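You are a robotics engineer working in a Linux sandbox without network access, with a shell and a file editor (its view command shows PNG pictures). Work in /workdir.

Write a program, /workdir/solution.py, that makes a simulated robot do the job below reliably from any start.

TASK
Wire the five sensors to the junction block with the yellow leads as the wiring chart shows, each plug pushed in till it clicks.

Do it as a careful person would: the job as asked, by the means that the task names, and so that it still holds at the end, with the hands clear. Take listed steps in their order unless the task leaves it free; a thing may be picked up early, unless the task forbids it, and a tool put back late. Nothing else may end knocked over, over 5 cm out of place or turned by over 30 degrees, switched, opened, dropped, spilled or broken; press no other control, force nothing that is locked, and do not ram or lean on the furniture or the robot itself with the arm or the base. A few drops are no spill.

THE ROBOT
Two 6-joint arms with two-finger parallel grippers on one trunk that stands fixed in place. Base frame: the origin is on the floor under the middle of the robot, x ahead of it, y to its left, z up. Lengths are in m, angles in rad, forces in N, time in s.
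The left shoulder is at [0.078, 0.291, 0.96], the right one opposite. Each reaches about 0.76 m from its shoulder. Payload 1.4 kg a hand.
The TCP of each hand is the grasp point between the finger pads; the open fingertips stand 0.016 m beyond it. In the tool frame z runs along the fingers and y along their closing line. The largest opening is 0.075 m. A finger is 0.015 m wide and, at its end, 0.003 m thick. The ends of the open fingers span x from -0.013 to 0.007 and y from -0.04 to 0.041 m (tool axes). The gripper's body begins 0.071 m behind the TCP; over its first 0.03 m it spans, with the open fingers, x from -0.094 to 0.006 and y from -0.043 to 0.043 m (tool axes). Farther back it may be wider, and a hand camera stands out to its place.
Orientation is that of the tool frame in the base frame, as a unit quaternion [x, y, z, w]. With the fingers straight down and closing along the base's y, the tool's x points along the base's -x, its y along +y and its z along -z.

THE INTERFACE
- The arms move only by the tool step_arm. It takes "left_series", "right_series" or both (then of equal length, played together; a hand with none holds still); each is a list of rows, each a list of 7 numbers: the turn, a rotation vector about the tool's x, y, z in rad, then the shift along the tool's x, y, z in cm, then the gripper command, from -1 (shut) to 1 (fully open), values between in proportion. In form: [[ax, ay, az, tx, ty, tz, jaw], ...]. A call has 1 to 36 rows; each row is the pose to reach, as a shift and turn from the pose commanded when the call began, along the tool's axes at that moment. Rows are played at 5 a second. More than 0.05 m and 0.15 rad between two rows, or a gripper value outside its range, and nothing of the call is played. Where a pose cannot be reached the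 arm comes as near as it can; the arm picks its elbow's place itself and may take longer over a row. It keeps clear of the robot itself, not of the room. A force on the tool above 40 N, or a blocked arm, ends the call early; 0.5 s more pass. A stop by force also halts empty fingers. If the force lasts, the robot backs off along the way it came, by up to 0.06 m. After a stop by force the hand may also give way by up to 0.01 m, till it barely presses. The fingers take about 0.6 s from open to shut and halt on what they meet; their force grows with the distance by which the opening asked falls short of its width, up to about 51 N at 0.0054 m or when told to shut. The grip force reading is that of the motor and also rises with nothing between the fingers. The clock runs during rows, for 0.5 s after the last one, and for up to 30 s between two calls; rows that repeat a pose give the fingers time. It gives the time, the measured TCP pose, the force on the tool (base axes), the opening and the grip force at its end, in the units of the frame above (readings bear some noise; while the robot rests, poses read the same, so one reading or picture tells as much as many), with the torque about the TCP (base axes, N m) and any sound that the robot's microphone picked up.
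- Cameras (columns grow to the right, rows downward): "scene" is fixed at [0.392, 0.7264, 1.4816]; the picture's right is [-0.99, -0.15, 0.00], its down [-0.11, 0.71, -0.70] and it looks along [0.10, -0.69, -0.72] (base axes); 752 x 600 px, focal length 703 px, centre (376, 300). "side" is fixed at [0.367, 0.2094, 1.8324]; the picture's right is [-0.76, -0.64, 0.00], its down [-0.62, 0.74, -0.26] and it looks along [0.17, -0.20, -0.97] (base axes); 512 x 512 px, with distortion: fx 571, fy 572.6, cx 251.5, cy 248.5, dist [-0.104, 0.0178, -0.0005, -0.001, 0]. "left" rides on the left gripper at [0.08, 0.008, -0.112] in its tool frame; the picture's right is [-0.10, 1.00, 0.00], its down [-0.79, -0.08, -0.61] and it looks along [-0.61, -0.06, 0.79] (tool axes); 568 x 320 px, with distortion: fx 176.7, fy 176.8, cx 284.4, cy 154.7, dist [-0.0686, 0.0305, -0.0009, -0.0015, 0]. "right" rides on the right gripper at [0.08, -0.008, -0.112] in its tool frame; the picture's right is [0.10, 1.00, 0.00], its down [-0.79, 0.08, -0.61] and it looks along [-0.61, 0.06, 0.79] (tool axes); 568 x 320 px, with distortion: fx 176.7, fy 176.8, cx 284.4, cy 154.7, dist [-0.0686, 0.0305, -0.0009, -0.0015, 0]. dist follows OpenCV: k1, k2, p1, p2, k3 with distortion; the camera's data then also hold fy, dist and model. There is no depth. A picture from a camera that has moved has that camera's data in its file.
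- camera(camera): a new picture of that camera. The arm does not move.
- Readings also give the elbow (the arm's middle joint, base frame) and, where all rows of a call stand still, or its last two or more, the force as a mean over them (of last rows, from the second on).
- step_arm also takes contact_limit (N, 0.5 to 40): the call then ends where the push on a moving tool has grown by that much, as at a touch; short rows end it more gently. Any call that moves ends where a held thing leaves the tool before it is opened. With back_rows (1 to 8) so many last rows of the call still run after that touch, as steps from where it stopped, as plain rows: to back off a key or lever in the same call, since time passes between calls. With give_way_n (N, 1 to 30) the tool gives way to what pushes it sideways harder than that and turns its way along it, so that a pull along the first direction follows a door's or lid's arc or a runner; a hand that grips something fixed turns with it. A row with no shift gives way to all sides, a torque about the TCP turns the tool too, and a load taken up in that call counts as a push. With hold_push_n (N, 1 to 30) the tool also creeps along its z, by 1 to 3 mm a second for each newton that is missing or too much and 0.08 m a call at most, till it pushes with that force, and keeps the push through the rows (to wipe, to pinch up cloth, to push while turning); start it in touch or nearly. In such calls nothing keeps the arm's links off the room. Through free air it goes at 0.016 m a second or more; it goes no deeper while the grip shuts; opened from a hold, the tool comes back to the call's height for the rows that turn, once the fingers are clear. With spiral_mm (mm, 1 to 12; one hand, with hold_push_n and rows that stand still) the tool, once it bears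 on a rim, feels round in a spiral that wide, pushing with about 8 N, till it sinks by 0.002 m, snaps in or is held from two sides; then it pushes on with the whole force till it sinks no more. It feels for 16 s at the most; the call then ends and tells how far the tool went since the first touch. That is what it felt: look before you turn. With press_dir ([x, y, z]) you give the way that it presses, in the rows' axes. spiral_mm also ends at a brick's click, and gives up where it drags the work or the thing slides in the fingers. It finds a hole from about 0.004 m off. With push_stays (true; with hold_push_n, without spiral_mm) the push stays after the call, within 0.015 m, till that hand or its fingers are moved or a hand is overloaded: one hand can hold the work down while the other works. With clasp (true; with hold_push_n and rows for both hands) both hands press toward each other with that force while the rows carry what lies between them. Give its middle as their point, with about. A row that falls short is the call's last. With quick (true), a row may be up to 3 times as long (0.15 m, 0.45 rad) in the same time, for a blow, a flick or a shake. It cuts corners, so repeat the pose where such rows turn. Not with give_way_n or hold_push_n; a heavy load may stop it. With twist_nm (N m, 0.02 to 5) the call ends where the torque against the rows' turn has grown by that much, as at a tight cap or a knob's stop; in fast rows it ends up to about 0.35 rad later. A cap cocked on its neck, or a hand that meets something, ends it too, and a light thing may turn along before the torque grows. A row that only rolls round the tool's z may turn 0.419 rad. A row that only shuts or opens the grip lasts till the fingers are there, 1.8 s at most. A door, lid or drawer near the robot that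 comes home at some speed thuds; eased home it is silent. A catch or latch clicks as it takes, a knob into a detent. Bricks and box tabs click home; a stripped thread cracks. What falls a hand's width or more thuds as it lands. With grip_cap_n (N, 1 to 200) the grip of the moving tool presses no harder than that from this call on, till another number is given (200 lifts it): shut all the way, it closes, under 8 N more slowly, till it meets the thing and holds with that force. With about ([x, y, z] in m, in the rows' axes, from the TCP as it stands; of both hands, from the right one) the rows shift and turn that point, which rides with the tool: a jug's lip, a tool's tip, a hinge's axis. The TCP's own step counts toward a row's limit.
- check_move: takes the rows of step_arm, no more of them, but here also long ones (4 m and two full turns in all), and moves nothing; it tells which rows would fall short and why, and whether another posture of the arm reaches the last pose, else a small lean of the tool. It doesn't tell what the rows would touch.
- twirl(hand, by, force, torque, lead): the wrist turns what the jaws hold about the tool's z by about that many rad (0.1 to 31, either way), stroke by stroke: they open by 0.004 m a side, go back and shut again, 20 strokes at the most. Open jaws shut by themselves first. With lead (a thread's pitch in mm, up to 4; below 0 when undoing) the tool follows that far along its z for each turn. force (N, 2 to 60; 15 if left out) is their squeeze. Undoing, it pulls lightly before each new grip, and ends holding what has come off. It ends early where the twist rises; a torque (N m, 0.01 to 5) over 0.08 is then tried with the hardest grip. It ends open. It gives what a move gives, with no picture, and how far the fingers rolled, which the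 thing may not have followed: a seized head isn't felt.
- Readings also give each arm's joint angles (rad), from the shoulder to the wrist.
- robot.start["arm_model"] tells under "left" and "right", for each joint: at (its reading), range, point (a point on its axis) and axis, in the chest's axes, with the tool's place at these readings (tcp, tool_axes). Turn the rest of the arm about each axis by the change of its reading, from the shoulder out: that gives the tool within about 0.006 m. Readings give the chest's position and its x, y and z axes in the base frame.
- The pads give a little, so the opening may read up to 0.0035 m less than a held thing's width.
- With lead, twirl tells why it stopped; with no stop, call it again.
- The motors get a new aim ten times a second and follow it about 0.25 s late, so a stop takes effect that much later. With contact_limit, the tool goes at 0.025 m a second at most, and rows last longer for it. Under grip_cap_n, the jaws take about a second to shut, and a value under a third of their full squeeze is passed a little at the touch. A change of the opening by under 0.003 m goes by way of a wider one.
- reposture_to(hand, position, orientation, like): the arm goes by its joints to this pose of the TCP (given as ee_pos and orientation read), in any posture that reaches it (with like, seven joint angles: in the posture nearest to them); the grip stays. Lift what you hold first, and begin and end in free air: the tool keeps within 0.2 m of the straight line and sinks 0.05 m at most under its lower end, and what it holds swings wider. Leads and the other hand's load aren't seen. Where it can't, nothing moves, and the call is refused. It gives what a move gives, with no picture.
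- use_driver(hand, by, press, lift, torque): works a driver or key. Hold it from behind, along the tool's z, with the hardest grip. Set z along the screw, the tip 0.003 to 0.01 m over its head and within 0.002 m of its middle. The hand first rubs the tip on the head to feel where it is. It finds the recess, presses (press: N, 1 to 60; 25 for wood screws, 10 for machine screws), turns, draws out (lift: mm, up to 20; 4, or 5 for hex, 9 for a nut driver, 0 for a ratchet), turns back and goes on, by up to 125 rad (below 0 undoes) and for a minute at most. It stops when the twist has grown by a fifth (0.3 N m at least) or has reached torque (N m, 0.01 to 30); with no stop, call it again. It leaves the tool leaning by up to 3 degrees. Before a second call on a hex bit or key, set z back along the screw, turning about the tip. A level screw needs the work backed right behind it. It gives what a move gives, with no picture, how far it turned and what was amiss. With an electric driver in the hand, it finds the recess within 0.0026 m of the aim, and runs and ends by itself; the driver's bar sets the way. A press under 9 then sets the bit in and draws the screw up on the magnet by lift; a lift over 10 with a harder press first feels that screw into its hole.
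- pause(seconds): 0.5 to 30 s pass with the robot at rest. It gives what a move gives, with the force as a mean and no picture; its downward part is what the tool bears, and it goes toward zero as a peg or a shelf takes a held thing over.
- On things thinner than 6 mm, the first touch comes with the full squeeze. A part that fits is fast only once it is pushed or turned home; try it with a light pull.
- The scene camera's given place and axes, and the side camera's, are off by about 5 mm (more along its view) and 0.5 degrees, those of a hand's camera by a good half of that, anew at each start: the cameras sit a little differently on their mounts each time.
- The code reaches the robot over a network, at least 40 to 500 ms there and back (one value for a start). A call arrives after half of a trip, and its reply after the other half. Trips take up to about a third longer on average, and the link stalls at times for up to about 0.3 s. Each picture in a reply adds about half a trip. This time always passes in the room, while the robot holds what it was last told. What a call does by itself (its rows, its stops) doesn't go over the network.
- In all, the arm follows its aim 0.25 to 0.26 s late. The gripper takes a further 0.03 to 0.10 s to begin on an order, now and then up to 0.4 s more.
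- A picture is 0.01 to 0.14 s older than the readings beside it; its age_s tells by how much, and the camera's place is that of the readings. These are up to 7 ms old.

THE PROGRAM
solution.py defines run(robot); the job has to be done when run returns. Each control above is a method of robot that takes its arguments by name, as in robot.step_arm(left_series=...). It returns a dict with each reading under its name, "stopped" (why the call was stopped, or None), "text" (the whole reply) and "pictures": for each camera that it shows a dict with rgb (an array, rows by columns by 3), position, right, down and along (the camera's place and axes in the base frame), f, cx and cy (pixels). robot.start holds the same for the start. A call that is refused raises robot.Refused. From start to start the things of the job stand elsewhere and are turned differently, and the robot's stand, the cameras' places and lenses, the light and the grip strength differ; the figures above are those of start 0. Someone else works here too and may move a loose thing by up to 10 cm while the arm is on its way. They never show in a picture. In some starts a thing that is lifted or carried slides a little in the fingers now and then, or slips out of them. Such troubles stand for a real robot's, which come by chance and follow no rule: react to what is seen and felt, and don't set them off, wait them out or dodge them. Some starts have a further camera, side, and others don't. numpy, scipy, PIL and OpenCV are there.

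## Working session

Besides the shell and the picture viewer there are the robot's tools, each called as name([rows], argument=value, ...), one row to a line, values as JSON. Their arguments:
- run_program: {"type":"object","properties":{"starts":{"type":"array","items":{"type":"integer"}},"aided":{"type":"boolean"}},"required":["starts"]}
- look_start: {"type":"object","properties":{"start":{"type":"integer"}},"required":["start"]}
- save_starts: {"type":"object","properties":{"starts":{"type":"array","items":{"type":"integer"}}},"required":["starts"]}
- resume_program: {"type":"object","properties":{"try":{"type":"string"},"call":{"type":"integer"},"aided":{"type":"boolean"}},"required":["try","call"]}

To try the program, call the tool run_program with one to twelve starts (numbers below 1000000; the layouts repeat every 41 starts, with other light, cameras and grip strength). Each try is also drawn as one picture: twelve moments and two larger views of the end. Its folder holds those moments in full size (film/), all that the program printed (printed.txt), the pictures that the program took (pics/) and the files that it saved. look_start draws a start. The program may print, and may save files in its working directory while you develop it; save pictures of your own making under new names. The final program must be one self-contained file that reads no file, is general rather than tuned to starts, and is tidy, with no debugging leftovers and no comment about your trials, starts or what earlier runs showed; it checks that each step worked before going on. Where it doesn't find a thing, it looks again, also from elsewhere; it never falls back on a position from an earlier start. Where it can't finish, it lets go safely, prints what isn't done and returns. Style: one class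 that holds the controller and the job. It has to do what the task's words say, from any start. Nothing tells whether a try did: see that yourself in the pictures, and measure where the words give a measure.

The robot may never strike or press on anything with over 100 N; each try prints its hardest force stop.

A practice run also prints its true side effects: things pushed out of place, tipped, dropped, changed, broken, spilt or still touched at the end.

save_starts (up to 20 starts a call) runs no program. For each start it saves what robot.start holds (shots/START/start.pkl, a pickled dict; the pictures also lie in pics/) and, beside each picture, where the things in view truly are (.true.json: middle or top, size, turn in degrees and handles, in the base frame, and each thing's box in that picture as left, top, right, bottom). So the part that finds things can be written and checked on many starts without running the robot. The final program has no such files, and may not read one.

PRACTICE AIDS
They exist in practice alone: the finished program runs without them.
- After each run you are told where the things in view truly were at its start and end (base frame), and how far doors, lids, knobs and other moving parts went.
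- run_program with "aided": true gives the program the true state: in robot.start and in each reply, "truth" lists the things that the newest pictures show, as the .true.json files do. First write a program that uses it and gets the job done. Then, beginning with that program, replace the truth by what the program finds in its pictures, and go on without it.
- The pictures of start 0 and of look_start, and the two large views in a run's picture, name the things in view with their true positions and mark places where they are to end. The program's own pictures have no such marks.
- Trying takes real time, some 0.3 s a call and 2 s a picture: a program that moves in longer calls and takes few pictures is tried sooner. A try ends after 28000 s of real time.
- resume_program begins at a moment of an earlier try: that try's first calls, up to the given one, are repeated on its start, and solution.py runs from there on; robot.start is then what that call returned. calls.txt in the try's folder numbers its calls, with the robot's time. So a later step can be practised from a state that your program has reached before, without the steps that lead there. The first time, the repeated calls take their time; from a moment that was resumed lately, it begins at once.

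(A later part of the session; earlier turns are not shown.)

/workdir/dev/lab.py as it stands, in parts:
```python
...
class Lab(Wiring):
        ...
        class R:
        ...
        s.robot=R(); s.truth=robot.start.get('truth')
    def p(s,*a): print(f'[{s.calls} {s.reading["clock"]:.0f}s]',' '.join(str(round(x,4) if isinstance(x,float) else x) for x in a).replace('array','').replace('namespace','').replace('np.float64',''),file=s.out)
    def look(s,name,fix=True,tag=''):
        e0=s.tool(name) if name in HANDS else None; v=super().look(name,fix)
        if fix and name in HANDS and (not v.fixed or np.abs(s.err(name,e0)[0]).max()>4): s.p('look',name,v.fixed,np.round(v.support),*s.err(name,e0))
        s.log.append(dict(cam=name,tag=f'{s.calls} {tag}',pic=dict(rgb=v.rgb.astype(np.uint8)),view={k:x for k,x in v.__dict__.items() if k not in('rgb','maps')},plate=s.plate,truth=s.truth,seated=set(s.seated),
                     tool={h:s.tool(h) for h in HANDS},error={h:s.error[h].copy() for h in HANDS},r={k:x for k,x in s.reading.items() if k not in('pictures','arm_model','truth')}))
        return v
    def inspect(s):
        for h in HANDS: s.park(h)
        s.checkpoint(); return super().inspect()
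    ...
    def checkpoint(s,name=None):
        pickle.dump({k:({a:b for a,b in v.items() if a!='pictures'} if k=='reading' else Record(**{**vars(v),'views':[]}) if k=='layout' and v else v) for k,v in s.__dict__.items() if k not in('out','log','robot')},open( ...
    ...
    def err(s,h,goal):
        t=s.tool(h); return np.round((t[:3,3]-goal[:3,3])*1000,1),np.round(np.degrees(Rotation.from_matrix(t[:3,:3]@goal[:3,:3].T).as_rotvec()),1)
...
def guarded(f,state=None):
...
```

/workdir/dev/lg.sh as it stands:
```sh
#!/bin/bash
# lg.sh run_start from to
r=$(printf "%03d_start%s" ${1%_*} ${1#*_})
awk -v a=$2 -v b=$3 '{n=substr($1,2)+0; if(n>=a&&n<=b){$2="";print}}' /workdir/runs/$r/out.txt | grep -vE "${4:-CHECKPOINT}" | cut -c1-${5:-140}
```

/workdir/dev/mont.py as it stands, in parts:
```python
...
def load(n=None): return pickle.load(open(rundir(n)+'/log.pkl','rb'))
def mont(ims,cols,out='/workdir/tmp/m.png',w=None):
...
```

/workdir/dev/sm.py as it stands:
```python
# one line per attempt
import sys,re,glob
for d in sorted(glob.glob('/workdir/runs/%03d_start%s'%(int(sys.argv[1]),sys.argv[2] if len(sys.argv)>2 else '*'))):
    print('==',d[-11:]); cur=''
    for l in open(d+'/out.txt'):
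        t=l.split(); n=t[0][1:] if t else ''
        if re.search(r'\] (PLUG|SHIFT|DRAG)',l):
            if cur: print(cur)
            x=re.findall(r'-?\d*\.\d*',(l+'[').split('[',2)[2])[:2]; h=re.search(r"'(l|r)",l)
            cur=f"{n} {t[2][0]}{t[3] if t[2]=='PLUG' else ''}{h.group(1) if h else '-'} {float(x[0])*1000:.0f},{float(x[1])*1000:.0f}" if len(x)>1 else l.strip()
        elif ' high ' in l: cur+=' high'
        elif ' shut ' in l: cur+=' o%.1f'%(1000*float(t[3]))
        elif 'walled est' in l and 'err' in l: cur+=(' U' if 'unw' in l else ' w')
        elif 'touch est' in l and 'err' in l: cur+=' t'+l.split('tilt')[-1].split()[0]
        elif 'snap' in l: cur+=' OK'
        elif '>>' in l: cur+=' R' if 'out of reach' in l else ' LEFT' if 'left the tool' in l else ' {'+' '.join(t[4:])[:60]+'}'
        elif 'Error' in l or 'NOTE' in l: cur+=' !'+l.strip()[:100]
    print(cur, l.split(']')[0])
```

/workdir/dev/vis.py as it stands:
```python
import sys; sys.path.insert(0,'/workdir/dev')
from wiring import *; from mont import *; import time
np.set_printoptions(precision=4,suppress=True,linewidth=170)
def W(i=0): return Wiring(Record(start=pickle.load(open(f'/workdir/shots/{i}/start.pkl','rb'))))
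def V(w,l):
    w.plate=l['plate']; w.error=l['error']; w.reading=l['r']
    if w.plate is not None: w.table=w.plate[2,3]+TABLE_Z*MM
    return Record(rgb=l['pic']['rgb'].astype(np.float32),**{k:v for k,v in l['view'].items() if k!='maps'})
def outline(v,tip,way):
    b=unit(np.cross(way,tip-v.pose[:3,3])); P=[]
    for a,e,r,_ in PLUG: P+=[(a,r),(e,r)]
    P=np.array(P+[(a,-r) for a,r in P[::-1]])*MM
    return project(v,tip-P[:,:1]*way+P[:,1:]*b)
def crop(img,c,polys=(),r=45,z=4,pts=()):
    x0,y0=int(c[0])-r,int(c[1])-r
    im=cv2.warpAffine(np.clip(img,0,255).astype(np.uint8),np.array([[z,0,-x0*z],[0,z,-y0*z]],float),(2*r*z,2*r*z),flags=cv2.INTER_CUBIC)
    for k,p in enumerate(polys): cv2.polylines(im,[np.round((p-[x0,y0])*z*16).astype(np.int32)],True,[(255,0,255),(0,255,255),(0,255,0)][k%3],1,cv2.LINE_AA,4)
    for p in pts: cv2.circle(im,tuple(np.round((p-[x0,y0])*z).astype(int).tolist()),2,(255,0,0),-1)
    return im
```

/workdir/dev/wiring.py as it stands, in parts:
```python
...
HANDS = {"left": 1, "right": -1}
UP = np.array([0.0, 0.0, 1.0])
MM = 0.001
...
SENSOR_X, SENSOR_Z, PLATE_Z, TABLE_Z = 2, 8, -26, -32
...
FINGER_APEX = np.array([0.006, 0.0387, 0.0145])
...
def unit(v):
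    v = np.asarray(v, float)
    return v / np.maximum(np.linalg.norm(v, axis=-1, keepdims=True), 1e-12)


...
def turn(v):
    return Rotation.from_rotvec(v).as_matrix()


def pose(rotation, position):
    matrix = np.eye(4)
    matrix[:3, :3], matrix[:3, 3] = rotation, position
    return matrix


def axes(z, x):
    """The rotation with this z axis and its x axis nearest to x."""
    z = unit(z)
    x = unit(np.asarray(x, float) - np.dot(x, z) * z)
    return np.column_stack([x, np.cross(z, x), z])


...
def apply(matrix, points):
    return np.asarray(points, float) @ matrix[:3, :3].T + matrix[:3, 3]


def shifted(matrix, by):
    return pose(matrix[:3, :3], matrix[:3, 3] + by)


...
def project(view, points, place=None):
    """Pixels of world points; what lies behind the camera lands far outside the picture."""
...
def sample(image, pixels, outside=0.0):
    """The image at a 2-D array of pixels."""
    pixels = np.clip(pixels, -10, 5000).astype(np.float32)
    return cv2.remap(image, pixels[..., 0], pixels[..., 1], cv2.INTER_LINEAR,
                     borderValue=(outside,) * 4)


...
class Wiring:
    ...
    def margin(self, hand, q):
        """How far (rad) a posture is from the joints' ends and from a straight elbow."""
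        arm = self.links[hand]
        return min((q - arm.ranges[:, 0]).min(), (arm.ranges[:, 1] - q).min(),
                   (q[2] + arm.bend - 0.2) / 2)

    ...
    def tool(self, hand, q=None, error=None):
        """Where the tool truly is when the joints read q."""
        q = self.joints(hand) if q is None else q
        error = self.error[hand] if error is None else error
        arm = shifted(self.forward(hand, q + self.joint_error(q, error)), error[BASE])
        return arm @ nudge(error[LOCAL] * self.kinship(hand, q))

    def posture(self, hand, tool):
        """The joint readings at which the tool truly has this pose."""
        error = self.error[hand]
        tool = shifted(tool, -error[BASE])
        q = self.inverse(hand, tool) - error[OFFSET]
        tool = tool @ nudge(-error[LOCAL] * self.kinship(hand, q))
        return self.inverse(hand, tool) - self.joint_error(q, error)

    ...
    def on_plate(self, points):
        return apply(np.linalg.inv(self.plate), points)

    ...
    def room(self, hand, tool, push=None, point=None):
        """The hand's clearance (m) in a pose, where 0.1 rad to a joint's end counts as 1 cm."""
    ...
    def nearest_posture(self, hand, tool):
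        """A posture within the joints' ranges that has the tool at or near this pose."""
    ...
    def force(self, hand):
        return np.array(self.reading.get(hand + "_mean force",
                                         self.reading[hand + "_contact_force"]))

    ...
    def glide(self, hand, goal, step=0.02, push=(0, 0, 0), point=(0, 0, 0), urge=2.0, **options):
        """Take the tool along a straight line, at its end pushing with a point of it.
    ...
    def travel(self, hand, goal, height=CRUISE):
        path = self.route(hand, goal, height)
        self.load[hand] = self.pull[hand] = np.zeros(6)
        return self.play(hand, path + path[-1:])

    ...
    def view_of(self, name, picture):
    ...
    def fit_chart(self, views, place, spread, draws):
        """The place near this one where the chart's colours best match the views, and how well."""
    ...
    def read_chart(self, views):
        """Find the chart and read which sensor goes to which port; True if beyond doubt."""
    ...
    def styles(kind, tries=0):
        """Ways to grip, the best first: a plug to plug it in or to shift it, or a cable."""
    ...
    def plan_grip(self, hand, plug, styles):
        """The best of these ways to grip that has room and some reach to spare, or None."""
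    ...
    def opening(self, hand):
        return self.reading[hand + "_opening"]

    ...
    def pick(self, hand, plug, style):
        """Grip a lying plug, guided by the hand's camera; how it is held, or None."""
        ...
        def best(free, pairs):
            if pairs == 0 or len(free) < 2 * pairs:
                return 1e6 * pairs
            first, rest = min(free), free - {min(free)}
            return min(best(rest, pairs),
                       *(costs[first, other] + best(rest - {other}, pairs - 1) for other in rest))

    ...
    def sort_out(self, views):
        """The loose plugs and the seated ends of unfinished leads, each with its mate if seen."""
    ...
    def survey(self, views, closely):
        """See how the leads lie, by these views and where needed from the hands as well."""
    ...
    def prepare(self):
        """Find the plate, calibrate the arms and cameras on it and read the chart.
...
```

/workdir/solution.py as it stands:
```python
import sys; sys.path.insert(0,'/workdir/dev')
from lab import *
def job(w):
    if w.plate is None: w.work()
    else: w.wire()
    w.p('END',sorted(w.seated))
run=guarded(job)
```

```bash
cd /workdir && python dev/sm.py 28 15; cat > dev/tv.py <<'E'
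import sys; sys.path.insert(0,'/workdir/dev')
from vis import *
# tv.py cam cols run:calls  top-down montage of fixed-camera pictures
ims=[]
for r in sys.argv[3:]:
    r,_,sel=r.partition(':'); L=[l for l in load(r) if l['cam']==sys.argv[1] and l['plate'] is not None]; w=W(0)
    if not L: L=[l for l in load(r) if l['cam']=='scene' and l['plate'] is not None]
    if sel=='end': L=L[-1:]
    elif sel: sel=eval(sel); L=[l for l in L if int(l['tag'].split()[0]) in sel]
    for l in L:
        v=V(w,l); g=np.stack(np.meshgrid(np.arange(0.40,-0.10,-0.002),np.arange(0.48,-0.46,-0.002),[-0.03],indexing='ij'),-1)[:,:,0]
        ims.append(lab(sample(v.rgb,project(v,apply(w.plate,g))).astype(np.uint8),r+' '+l['tag']))
mont(ims,int(sys.argv[2]))
E
python dev/tv.py side 4 '15:' 2>/dev/null; python dev/tv.py side 4 '28_15:range(380,1200)'
```

```text
== 028_start15
24 P0r 55,-219 o12.2 w t1 OK
72 P7l 89,245 high o13.1 LEFT
109 P7r 120,-7 high o12.5 w t10 OK
163 P4l 124,394 o12.5 w t1 OK
212 P8r 64,-177 o12.5 w t5 OK
271 P3r 142,-157 o12.5 w
312 P3r 104,-177 o12.5 w t12 OK
364 P6l 73,354 o12.5 w t5 OK
417 S- 222,151 o12.8
437 S- 98,125 o12.5
454 P2l 97,169 o12.8 w t10 OK
514 P9r 223,-296
523 P9r 222,-296
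540 S- 223,-301 o12.2
565 P9r 135,-360 o12.5 w t6 OK
620 S- 75,-237 o12.5
653 P1l 41,62 {stopped in row 28 (left hand): the force on the tool passed }
668 P1r 132,-287 o12.8 w
718 S- 126,-326 o12.5
750 P1r 71,-278 o12.5
784 P1r 130,-326 o12.5
817 S- 74,-294 o13.1
849 P1r 71,-290 o13.1
883 P1r 90,-331 o13.1 w
934 S- 136,-354
953 D- 81,-15 high
983 P5l 146,148 o12.2
1016 P5l 111,201 {the left forearm leant on something, up to 6 N} {the left forearm leant on something, up to 12 N} {the left forearm leant on something, up to 13 N} {the left forearm leant on something, up to 5 N} high {the left forearm leant on something, up to 5 N} o12.5
1052 S- 91,198 o12.5 {heard: pop} ![1072 2045s] survey 2 UNSURE 113,353:m0.52l7 single margin 1 NOTE WRONGMATE 0,-42 1 2s
1082 S- 113,350 o13.1
1110 S- 125,300 o12.5
1130 P6l 110,360 o12.5 w t2 OK
1176 P1r 108,-250 o12.5 w
1228 P1r 136,-245 o12.5 w t9 t10 OK
1315 P5l 101,221 o12.2 {heard: pop}
1357 P5l 75,299 o12.5 w t4 OK
1408 S- 225,308 o12.5
1430 P6l 108,318 o12.5 w t3 OK [1483 2788s
```

View /workdir/tmp/m.png

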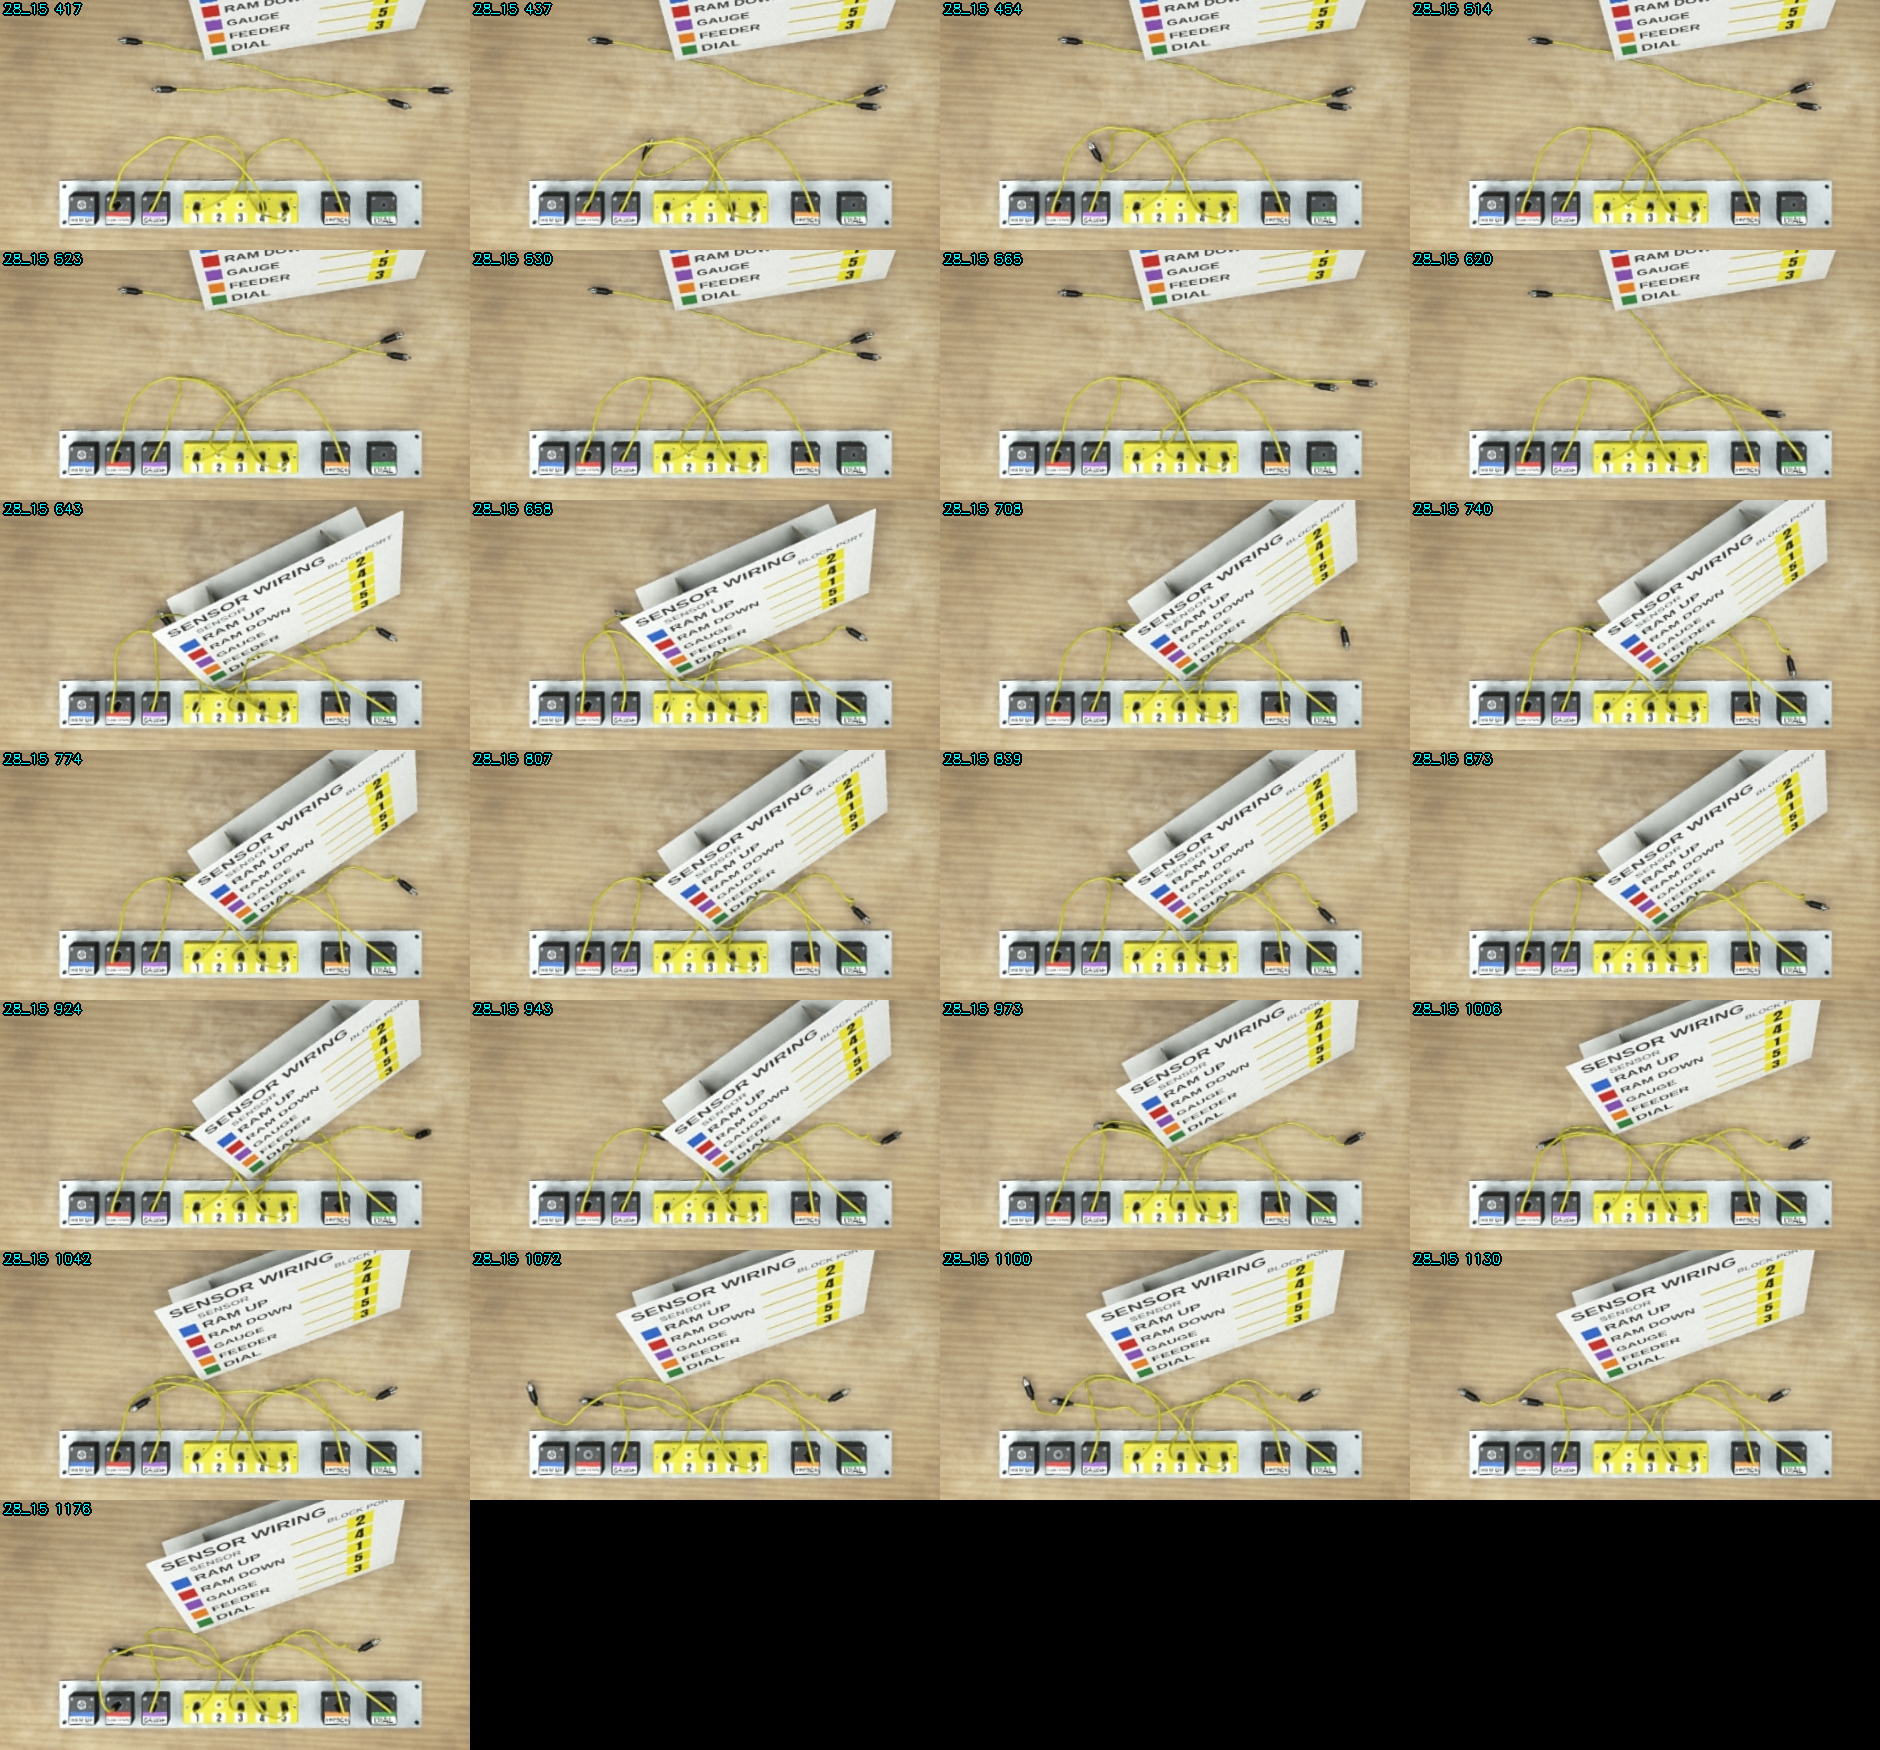

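```bash
cd /workdir && python dev/sm.py 28 4 | cut -c1-90 | sed -n 8,40p; python - <<'E'
import sys; sys.path.insert(0,'/workdir/dev')
from vis import *
ims=[]
for l in load('28_15'):
    if l['cam']=='scene' and 620<int(l['tag'].split()[0])<660: ims.append(lab(l['pic']['rgb'],l['tag']))
mont(ims,3,w=620)
E
```

```text
268 P6l 175,265 o12.5 w t6 OK
312 P2l 209,339 o12.2 w
347 P2l 124,226 o12.2 w
390 S- 85,212 o12.2
418 P2l 153,238 high LEFT o8.3
437 P2l 145,241 high LEFT o6.5
466 S- 139,244 LEFT o6.8
493 D- 131,258
521 P2l 96,245 o12.2 w
558 P2l 137,171 o12.2 w
604 S- 164,174 o12.7
621 P2l 180,130 o13.0 w t1 OK
666 P9r 192,-324 o12.2 w t3 OK
718 S- 285,-175 o12.7
739 P1l 67,-15 o12.2 {heard: pop} w ![770 1500s] survey 1 UNSURE 106,-275:m0.51l3 single m
780 S- 234,419 o12.2 ![800 1569s] survey 1 UNSURE swap 107,-274 0 margin 0 NOTE WRONGMATE 
810 P9l 80,374 o12.2 w ![848 1671s] survey 1 UNSURE NOTE WRONGMATE 113,426 0 swap 62,-35 0
858 P9l 114,425 o12.5 w ![909 1802s] survey 5 UNSURE swap 57,-23 0 margin 0 NOTE WRONGMATE
909 S- 85,296 o12.2 ![927 1843s] survey 1 UNSURE swap 57,-30 0 margin 0 NOTE WRONGMATE -0,
937 P9l 95,319 o12.2 w ![985 1977s] survey 5 UNSURE NOTE WRONGMATE 113,270 0 swap 57,-24 0
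985 P9l 113,270 o12.2 w ![1032 2076s] survey 5 UNSURE swap 95,-277 0 NOTE WRONGMATE 71,258
1032 S- 71,258 o12.5 ![1052 2119s] survey 1 UNSURE NOTE WRONGMATE 97,322 0 swap 54,-28 0 m
1062 P9l 99,319 o12.2 ![1085 2192s] survey 1 UNSURE swap 55,-27 0 margin 0 NOTE WRONGMATE 
1095 P9l 72,269 o13.0 w ![1147 2326s] survey 5 UNSURE swap 55,-28 0 margin 0 NOTE WRONGMAT
1147 S- 69,269 o13.0 ![1176 2397s] survey 5 UNSURE NOTE WRONGMATE 82,292 0 swap 55,-29 0 m
1176 P9l 82,292 o13.0 w ![1223 2496s] survey 5 UNSURE swap 95,-275 0 NOTE WRONGMATE 70,284
1223 P9l 70,284 o13.0 w ![1268 2593s] survey 5 UNSURE NOTE WRONGMATE 74,286 0 swap 56,-29 
1268 S- 74,286 o13.0 ![1296 2661s] survey 5 UNSURE NOTE WRONGMATE 83,301 0 swap 56,-29 0 m
1296 P9l 83,301 o13.0 w ![1330 2729s] survey 1 UNSURE 56,-28:m0.42l5 swap 56,-28 0 69,264:
1340 P9l 70,262 o13.0 w ![1386 2854s] survey 5 UNSURE swap 56,-28 0 margin 0 NOTE WRONGMAT
1386 S- 85,278 o12.2 ![1414 2922s] survey 5 UNSURE swap 56,-26 0 margin 0 NOTE WRONGMATE -
1414 P9l 89,298 o12.5 w {heard: pop} t15 OK
1511 D- 44,-68 {the left wrist leant on something, up to 5 N}
```

View /workdir/tmp/m.png

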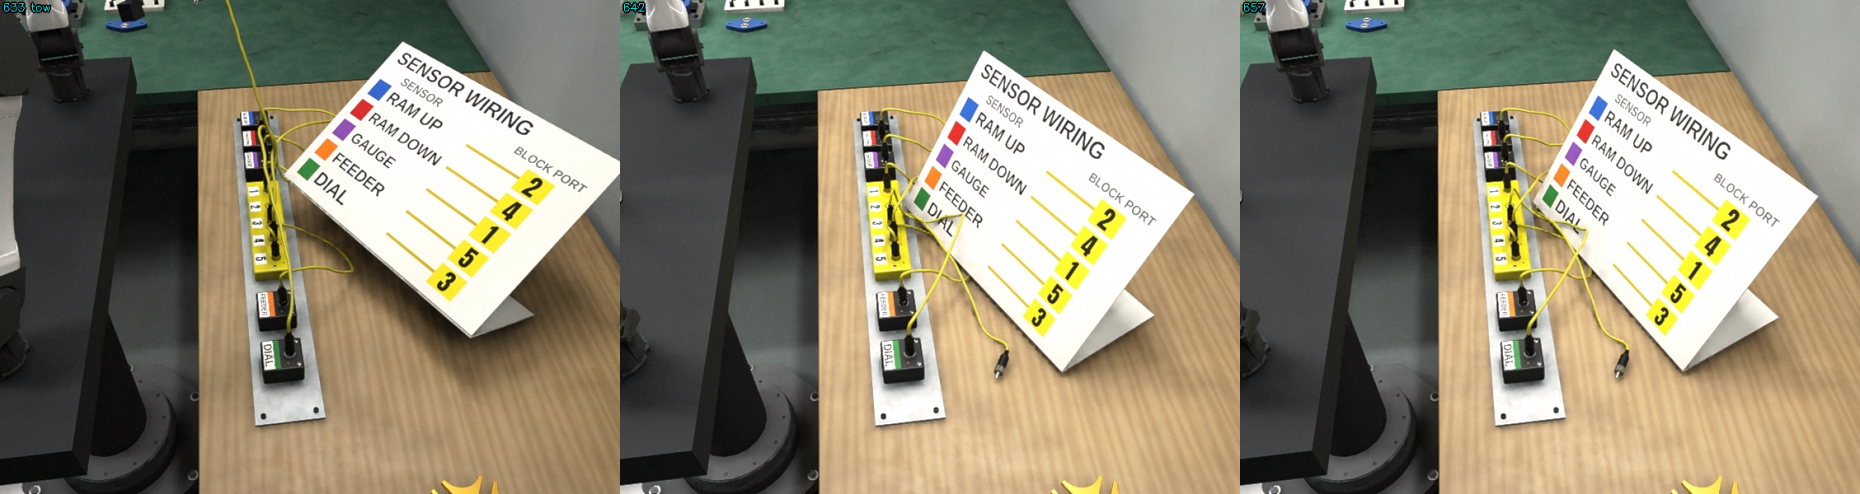

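```bash
cd /workdir && python dev/tv.py scene 4 '28_4:range(700,930)'; dev/lg.sh 28_4 718 810 | grep -v -E "press|pick fit" | cut -c1-130 | head -40
```

```text
[718  survey 1 sure 1s
[718  SHIFT [ 0.2848 -0.1752 -0.0255] right (yaw=(-0.25), tilt=-0.8, lean=(0.38), back=0.028, radius=0.0065, toe=0.004800000000000
[720  look right False [0. 4.] [-0. 0. -0.] [-0. 0. 0.]
[722  look right False [0. 0.] [-0. 0. -0.] [-0. 0. 0.]
[729  landed [-6.3 0.7 -2.7] [0.2 0.2 0.4] [-6.6 -2.9 6.4]
[730  gentle 0.0148 [-2.2 2.2 -4.2] [ 0.3 -0.7 0.1]
[731  shut 0.0127 39.1 [-1.2 3.5 -3.2] [ 0.4 -1.2 0.2]
[739  survey 1 sure 0s
[739  PLUG 1 [ 0.0672 -0.0151 -0.0255] [-0.7602 -0.6497 0. ] ('left', (0.0), 0.25, (0.0))
[747  landed [-2.5 0. -1.3] [ 0.1 0.6 -0. ] [ 2.7 -0.3 5.1]
[748  gentle 0.0133 [-0.9 -2.3 -1.4] [-0.5 0.3 0.2]
[749  shut 0.0122 51.4 [-1.2 -2.1 -1.7] [-0.5 0.4 0.2]
[750  lifted est [29.7 -0. 17.9] 76 0 tilt 89 err [ 2.8 -2. -1.6] tilt 99 at [ 65. -19. 3.]
[751  seen est [30.1 -0.9 13.2] 85 0.18 tilt 99 err [ 2.1 0.1 -1.7] tilt 99 at [ 65. -19. 3.]
[751  pivot plan (7, 0, 0.38) [0.24 0.13 0.22 0.11 0.09 0.16 0.2 0.08 0.13 0.01]
[753  >> step_arm heard: pop
[758  pivot 0.8 [] 6.3
[760  flat est [10.3 -0.9 39.6] 22 0 tilt 6 err [11.3 -0.6 -7.1] tilt 64 at [ 39. 146. -2.]
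[763  walled est [38. 1.2 23.5] 48 0.06 tilt 28 err [-8.1 -1.1 2.9] tilt 67 at [ 39. 147. 25.]
[763  ASIDE [ 0.085 -0.04 -0.0255] 0.0122
[770  FAINT 9 0.011955
[770  UNSEATED 9
[770  survey 1 UNSURE 106,-275:m0.51l3 single margin 1 NOTE WRONGMATE -0,0 1 1s
[780  survey 5 UNSURE 103,-276:m0.68l2 single NOTE WRONGMATE 234,419 3 margin 3 4s
[780  SHIFT [ 0.2337 0.4188 -0.0255] left (yaw=(3.141592653589793), tilt=-0.55, lean=(0.13), back=0.036, radius=0.0065, toe=0.0033
[782  look left False [0. 0.] [ 0. -0. -0.] [ 0. 0. -0.]
[784  look left False [0. 0.] [ 0. -0. -0.] [ 0. 0. -0.]
[790  landed [ 0.4 -0.6 -4.3] [-0. 0.1 -0.1] [-9.3 -1.7 4.4]
[791  gentle 0.0133 [ 2.4 0.1 -4.4] [ 0.2 -0.3 0. ]
[792  shut 0.0122 50.2 [ 2.3 0.3 -4.6] [ 0.2 -0.4 0.1]
[800  survey 1 UNSURE swap 107,-274 0 margin 0 NOTE WRONGMATE -0,0 0 1s
[810  survey 5 UNSURE NOTE WRONGMATE 80,374 0 swap 64,-39 0 margin 0 3s
[810  PLUG 9 [ 0.0797 0.3739 -0.0255] [-0.8337 0.5523 0. ] ('left', (0.0), 0.25, (0.0))
```

View /workdir/tmp/m.png

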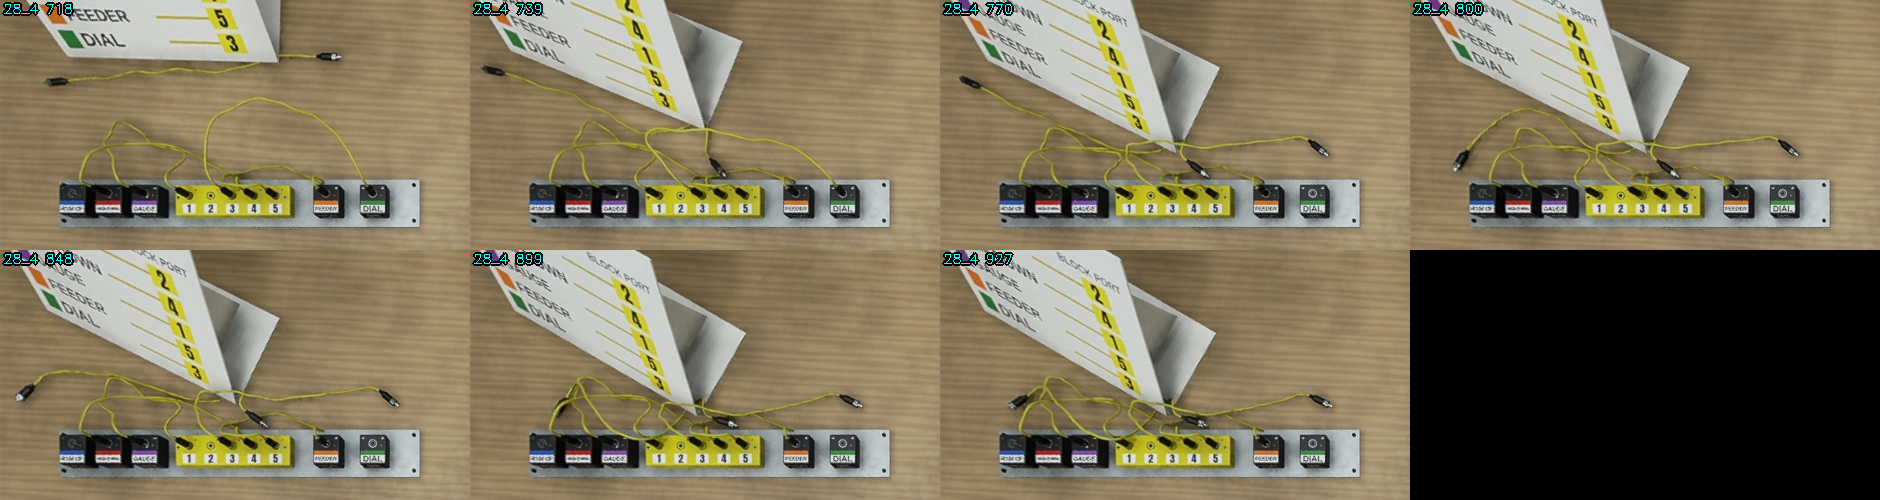

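```bash
cd /workdir && cp -r src src_bak_028 && cat > dev/t26.py <<'E'
import sys; sys.path.insert(0,'/workdir/dev')
from vis import *
P=pickle.load(open('/workdir/tmp/plates.pkl','rb'))
def setup(i):
    w=W(i); w.plate=P[i,'scene']; w.table=w.plate[2,3]+TABLE_Z*MM; w.p=lambda *a:None
    vs=[w.view_of(c,w.robot.start['pictures'][c]) for c in ('scene',) if c in w.robot.start['pictures']]
    w.read_chart(vs); w.layout=w.sort_out(vs); return w
if __name__=='__main__':
  print(W(0).links['left'])
  for i in range(20):
    w=setup(i); C=np.linalg.inv(w.chart); best=[]
    for e in w.layout.ends:
        if e.real and e.mate:
            a,b=apply(C,[e.waist,e.other])
            if abs(a[0])>0.21 and b[0]*np.sign(a[0])<0.21:
                t=(0.21*np.sign(a[0])-a[0])/(b[0]-a[0]); best.append(((a+t*(b-a))[2]/0.866,a[0],e))
    d,x,e=min(best,key=lambda b:b[0]); print(i,round(d*1000),round(x*1000),e.waist,[ (lambda s:s and (s.yaw,s.tilt,s.lean))(w.plan_grip(h,e,w.styles('shift'))) for h in HANDS] if d<0.03 else '')
E
python dev/t26.py | sed 's/np.float64//g'
```

```text
namespace(foot=array([0.06  , 0.2999, 0.9599]), shoulder=(0.020036964873314966), upper=(0.26395525470558967), fore=(0.2523043596437987), bend=(1.3303511797932681), wrist=(0.07399483613781777), tool=array([0.0439, 0.    , 0.1664]), ranges=array([[-3.0194,  2.5831],
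       [-1.5359,  2.0595],
       [-1.5359,  1.4835],
       [-1.5359,  1.5359],
       [-1.5359,  1.5359],
       [-2.0095,  2.0095]]))
0 49 260 [ 0.6935 -0.3176  0.7465] 
1 79 -346 [0.5363 0.5268 0.7422] 
2 101 357 [ 0.5741 -0.3308  0.7356] 
3 39 382 [ 0.5832 -0.3392  0.747 ] 
4 6 312 [ 0.698  -0.0888  0.748 ] [None, ((-0.25), -0.8, (0.38))]
5 68 221 [ 0.6217 -0.1892  0.7505] 
6 26 -258 [0.8009 0.2342 0.743 ] [None, None]
7 51 348 [ 0.5761 -0.1202  0.7526] 
8 49 389 [ 0.5662 -0.4235  0.7427] 
9 22 443 [ 0.5501 -0.3345  0.7451] [None, ((0.0), 0, (0.0))]
10 19 -287 [0.7281 0.4156 0.7474] [((2.891592653589793), -0.8, (0.38)), None]
11 58 254 [ 0.5627 -0.2206  0.746 ] 
12 59 378 [ 0.5603 -0.2481  0.7329] 
13 87 -250 [0.6755 0.1558 0.7503] 
14 37 -233 [0.6855 0.3265 0.7359] 
15 1 -347 [0.7328 0.204  0.7317] [((0.5), -0.8, (-0.38)), None]
16 42 303 [ 0.6748 -0.1429  0.7344] 
17 1 403 [ 0.5863 -0.2728  0.744 ] [None, ((0.0), 0, (0.0))]
18 62 301 [ 0.6043 -0.3962  0.7449] 
19 -28 -333 [0.6438 0.3412 0.7545] [((0.0), 0, (-0.26)), None]
```

```bash
cd /workdir && cat > dev/exp_free.py <<'E'
import sys; sys.path.insert(0,'/workdir/dev')
from lab import *
TIP=FINGER_APEX*[1,0,1]
def caught(w):
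    C=np.linalg.inv(w.chart); best=[]
    for e in w.layout.ends:
        if e.real and e.mate:
            a,b=apply(C,[e.waist,e.other])
            if abs(a[0])>0.21 and b[0]*np.sign(a[0])<0.21:
                t=(0.21*np.sign(a[0])-a[0])/(b[0]-a[0]); best.append(((a+t*(b-a))[2]/0.866,np.sign(a[0]),e))
    return min(best,key=lambda b:b[0])
def plan_steady(w,hand,side):
    opts=[]
    for x in np.arange(-0.18,0.11,0.02):
        spot=apply(w.chart,[x*side,0.03,0]); out=unit((spot-w.links[hand].foot)*[1,1,0])
        for pitch in np.arange(0.3,1.3,0.1):
            for roll in (0,1,-1,1.57,-1.57):
                z=out*np.cos(pitch)-UP*np.sin(pitch); R=turn(roll*z)@axes(z,-out); T=pose(R,spot-R@TIP)
                if w.margin(hand,w.posture(hand,T))>0.08 and w.room(hand,shifted(T,0.025*w.chart[:3,2]))>0.003:
                    opts.append((-pitch+0.1*abs(roll)-x,x,pitch,roll,T))
    return min(opts,key=lambda o:o[0]) if opts else None
def chart_now(w):
    vs=[w.look(n) for n in w.cameras]
    p0=np.r_[w.on_plate(w.chart[:3,3])[:2],np.arctan2((w.plate[:3,:3].T@w.chart[:3,0])[0],-(w.plate[:3,:3].T@w.chart[:3,0])[1])]
    p,m=w.fit_chart(vs,p0,[0.05,0.05,0.2],3000)
    return np.round(1000*(p-p0)),round(m,2)
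def job(w):
    w.prepare(); w.survey(w.inspect(),False)
    d,side,plug=caught(w); hand,other=('right','left') if side>0 else ('left','right')
    st=plan_steady(w,other,side); w.p('caught',d,side,plug.waist,st[:4]); T=st[4]
    for k in range(3):
        style=w.plan_grip(hand,plug,w.styles('shift')); held=w.pick(hand,plug,style)
        if held: break
    w.p('chart',*chart_now(w))
    w.checkpoint()
    w.jaw[other]=0.0; n=w.chart[:3,2]; back=unit(-n*[1,1,0])
    w.travel(other,shifted(T,0.03*n)); w.glide(other,shifted(T,0.0*n),0.005); w.p('at',*w.err(other,T),w.force(other),*chart_now(w))
    dirn=unit(0.45*back-UP)
    for f in (3,7,12):
        w.glide(other,shifted(T,-0.004*n),0.005,push=f*dirn,point=TIP); w.p('press',f,*w.err(other,T),w.force(other),*chart_now(w))
    T0=w.tool(hand); way=w.chart[:3,0]*side
    for s in (0.015,0.03,0.045,0.06,0.08,0.10,0.13,0.16,0.2):
        G=w.tool(hand,w.nearest_posture(hand,shifted(T0,s*way-0.015*UP)))
        w.glide(hand,G,0.004); w.p('pull',s,*w.err(hand,G),w.force(hand),w.force(other),w.opening(hand),*chart_now(w)); w.look(hand,False)
run=guarded(job)
E
cat > /tmp/t.py <<'E'
import sys; sys.path.insert(0,'/workdir/dev')
from t26 import setup; from exp_free import *
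for i in (4,15,19,17,10,6,9):
    w=setup(i); d,side,plug=caught(w); st=plan_steady(w,'left' if side>0 else 'right',side); print(i,st and st[:4])
E
python /tmp/t.py | sed 's/np.float64//g'; cp dev/exp_free.py solution.py
```

```text
4 ((-0.8830000000000001), (0.0399999999999999), (1.0000000000000002), 1.57)
15 ((-0.643), (0.09999999999999987), (0.7000000000000002), 1.57)
19 ((-1.0400000000000003), (-0.06000000000000005), (1.1000000000000003), 0)
17 ((-1.2000000000000002), (0.09999999999999987), (1.1000000000000003), 0)
10 None
6 None
9 ((-1.2000000000000002), (0.09999999999999987), (1.1000000000000003), 0)
```

run_program(starts=[19,15,4], aided=true)

```text
start 19: the program ran to its end; ended at 152 s after 89 calls; force stops 0; side effects: sw lead5 a is still touched; picture: runs/029_start19/film.png
truly, at the start (base frame, m): sensor lead middle [0.392, -0.011, 0.745]; sensor plug middle [0.375, 0.264, 0.747], turned -177.0 degrees; sensor plug middle [0.393, -0.288, 0.747], turned -3.0 degrees; sensor lead middle [0.401, 0.063, 0.745]; sensor plug middle [0.396, 0.34, 0.747], turned -175.0 degrees; sensor plug middle [0.383, -0.213, 0.747], turned -13.0 degrees; sensor lead middle [0.466, 0.097, 0.743]; sensor plug middle [0.436, 0.372, 0.747], turned 7.0 degrees; sensor plug middle [0.496, -0.179, 0.747], turned 7.0 degrees; sensor lead middle [0.424, -0.032, 0.743]; sensor plug middle [0.41, 0.245, 0.747], turned 6.0 degrees; sensor plug middle [0.438, -0.309, 0.747], turned 4.0 degrees; sensor lead middle [0.594, 0.073, 0.744]; sensor plug middle [0.642, 0.346, 0.747], turned -12.0 degrees; sensor plug middle [0.547, -0.2, 0.747], turned 171.0 degrees; wiring chart middle [0.678, 0.006, 0.873], turned -92.0 degrees
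truly, at the end (base frame, m): sensor lead middle [0.392, -0.011, 0.745]; sensor plug middle [0.375, 0.264, 0.747], turned -177.0 degrees; sensor lead middle [0.401, 0.063, 0.745]; sensor plug middle [0.396, 0.34, 0.747], turned -175.0 degrees; sensor plug middle [0.383, -0.213, 0.747], turned -13.0 degrees; sensor lead middle [0.466, 0.097, 0.743]; sensor plug middle [0.436, 0.372, 0.747], turned 7.0 degrees; sensor plug middle [0.496, -0.179, 0.747], turned 7.0 degrees; sensor lead middle [0.424, -0.032, 0.743]; sensor plug middle [0.41, 0.245, 0.747], turned 6.0 degrees; sensor lead middle [0.593, 0.27, 0.745]; sensor plug middle [0.607, 0.519, 0.747], turned -100.0 degrees; sensor plug middle [0.546, 0.024, 0.747], turned -2.0 degrees; wiring chart middle [0.7, 0.178, 0.873], turned -91.0 degrees

start 15: the program ran to its end; ended at 129 s after 90 calls; force stops 0; side effects: sw lead5 a is still touched; picture: runs/029_start15/film.png
truly, at the start (base frame, m): sensor lead middle [0.475, 0.039, 0.744]; sensor plug middle [0.49, 0.315, 0.747], turned -95.0 degrees; sensor plug middle [0.47, -0.237, 0.747], turned -1.0 degrees; sensor lead middle [0.515, 0.101, 0.743]; sensor plug middle [0.471, 0.375, 0.747], turned 9.0 degrees; sensor plug middle [0.559, -0.172, 0.747], turned 10.0 degrees; sensor lead middle [0.493, 0.113, 0.745]; sensor plug middle [0.532, 0.387, 0.747], turned -3.0 degrees; sensor plug middle [0.464, -0.161, 0.747], turned -96.0 degrees; sensor lead middle [0.632, -0.132, 0.743]; sensor plug middle [0.635, 0.144, 0.747], turned -5.0 degrees; sensor plug middle [0.633, -0.409, 0.747], turned -7.0 degrees; sensor lead middle [0.674, -0.059, 0.745]; sensor plug middle [0.731, 0.211, 0.747], turned -7.0 degrees; sensor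 plug middle [0.605, -0.327, 0.747], turned -108.0 degrees
truly, at the end (base frame, m): sensor lead middle [0.475, 0.039, 0.744]; sensor plug middle [0.49, 0.315, 0.747], turned -95.0 degrees; sensor plug middle [0.47, -0.237, 0.747], turned -1.0 degrees; sensor lead middle [0.515, 0.101, 0.743]; sensor plug middle [0.471, 0.375, 0.747], turned 9.0 degrees; sensor plug middle [0.559, -0.172, 0.747], turned 10.0 degrees; sensor lead middle [0.493, 0.113, 0.745]; sensor plug middle [0.532, 0.387, 0.747], turned -3.0 degrees; sensor plug middle [0.464, -0.161, 0.747], turned -96.0 degrees; sensor lead middle [0.632, -0.132, 0.743]; sensor plug middle [0.635, 0.145, 0.747], turned -4.0 degrees; sensor plug middle [0.633, -0.409, 0.747], turned -2.0 degrees; sensor lead middle [0.685, 0.131, 0.746]; sensor plug middle [0.705, 0.396, 0.75], turned -144.0 degrees; sensor plug middle [0.617, -0.134, 0.747], turned -18.0 degrees; wiring chart middle [0.825, 0.018, 0.873], turned -89.0 degrees

start 4: the program ran to its end; ended at 159 s after 92 calls; force stops 0; side effects: none; picture: runs/029_start4/film.png
truly, at the start (base frame, m): sensor lead middle [0.488, 0.157, 0.743]; sensor plug middle [0.494, 0.43, 0.747], turned 6.0 degrees; sensor plug middle [0.486, -0.115, 0.747], turned 19.0 degrees; sensor lead middle [0.51, -0.017, 0.744]; sensor plug middle [0.463, 0.255, 0.747], turned -82.0 degrees; sensor plug middle [0.547, -0.291, 0.747], turned 8.0 degrees; sensor lead middle [0.581, 0.063, 0.743]; sensor plug middle [0.584, 0.341, 0.747], turned 0.0 degrees; sensor plug middle [0.578, -0.214, 0.747], turned 0.0 degrees; sensor lead middle [0.609, 0.152, 0.743]; sensor plug middle [0.623, 0.429, 0.747], turned -2.0 degrees; sensor plug middle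 [0.594, -0.124, 0.747], turned -3.0 degrees; sensor lead middle [0.676, 0.181, 0.745]; sensor plug middle [0.649, 0.457, 0.747], turned 6.0 degrees; sensor plug middle [0.699, -0.093, 0.747], turned -179.0 degrees; foot bush middle [0.397, -0.458, 0.755], turned 180.0 degrees
truly, at the end (base frame, m): sensor lead middle [0.488, 0.157, 0.743]; sensor plug middle [0.494, 0.43, 0.747], turned 6.0 degrees; sensor plug middle [0.486, -0.115, 0.747], turned 19.0 degrees; sensor lead middle [0.51, -0.017, 0.744]; sensor plug middle [0.463, 0.255, 0.747], turned -82.0 degrees; sensor plug middle [0.547, -0.291, 0.747], turned 8.0 degrees; sensor lead middle [0.581, 0.063, 0.743]; sensor plug middle [0.584, 0.341, 0.747], turned 0.0 degrees; sensor plug middle [0.578, -0.214, 0.747], turned 0.0 degrees; sensor lead middle [0.609, 0.152, 0.743]; sensor plug middle [0.623, 0.429, 0.747], turned -2.0 degrees; sensor plug middle [0.594, -0.124, 0.747], turned -3.0 degrees; sensor lead middle [0.684, 0.173, 0.744]; sensor plug middle [0.656, 0.446, 0.747], turned 67.0 degrees; sensor plug middle [0.747, -0.09, 0.747], turned -85.0 degrees; wiring chart middle [0.805, 0.219, 0.873], turned -89.0 degrees
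```

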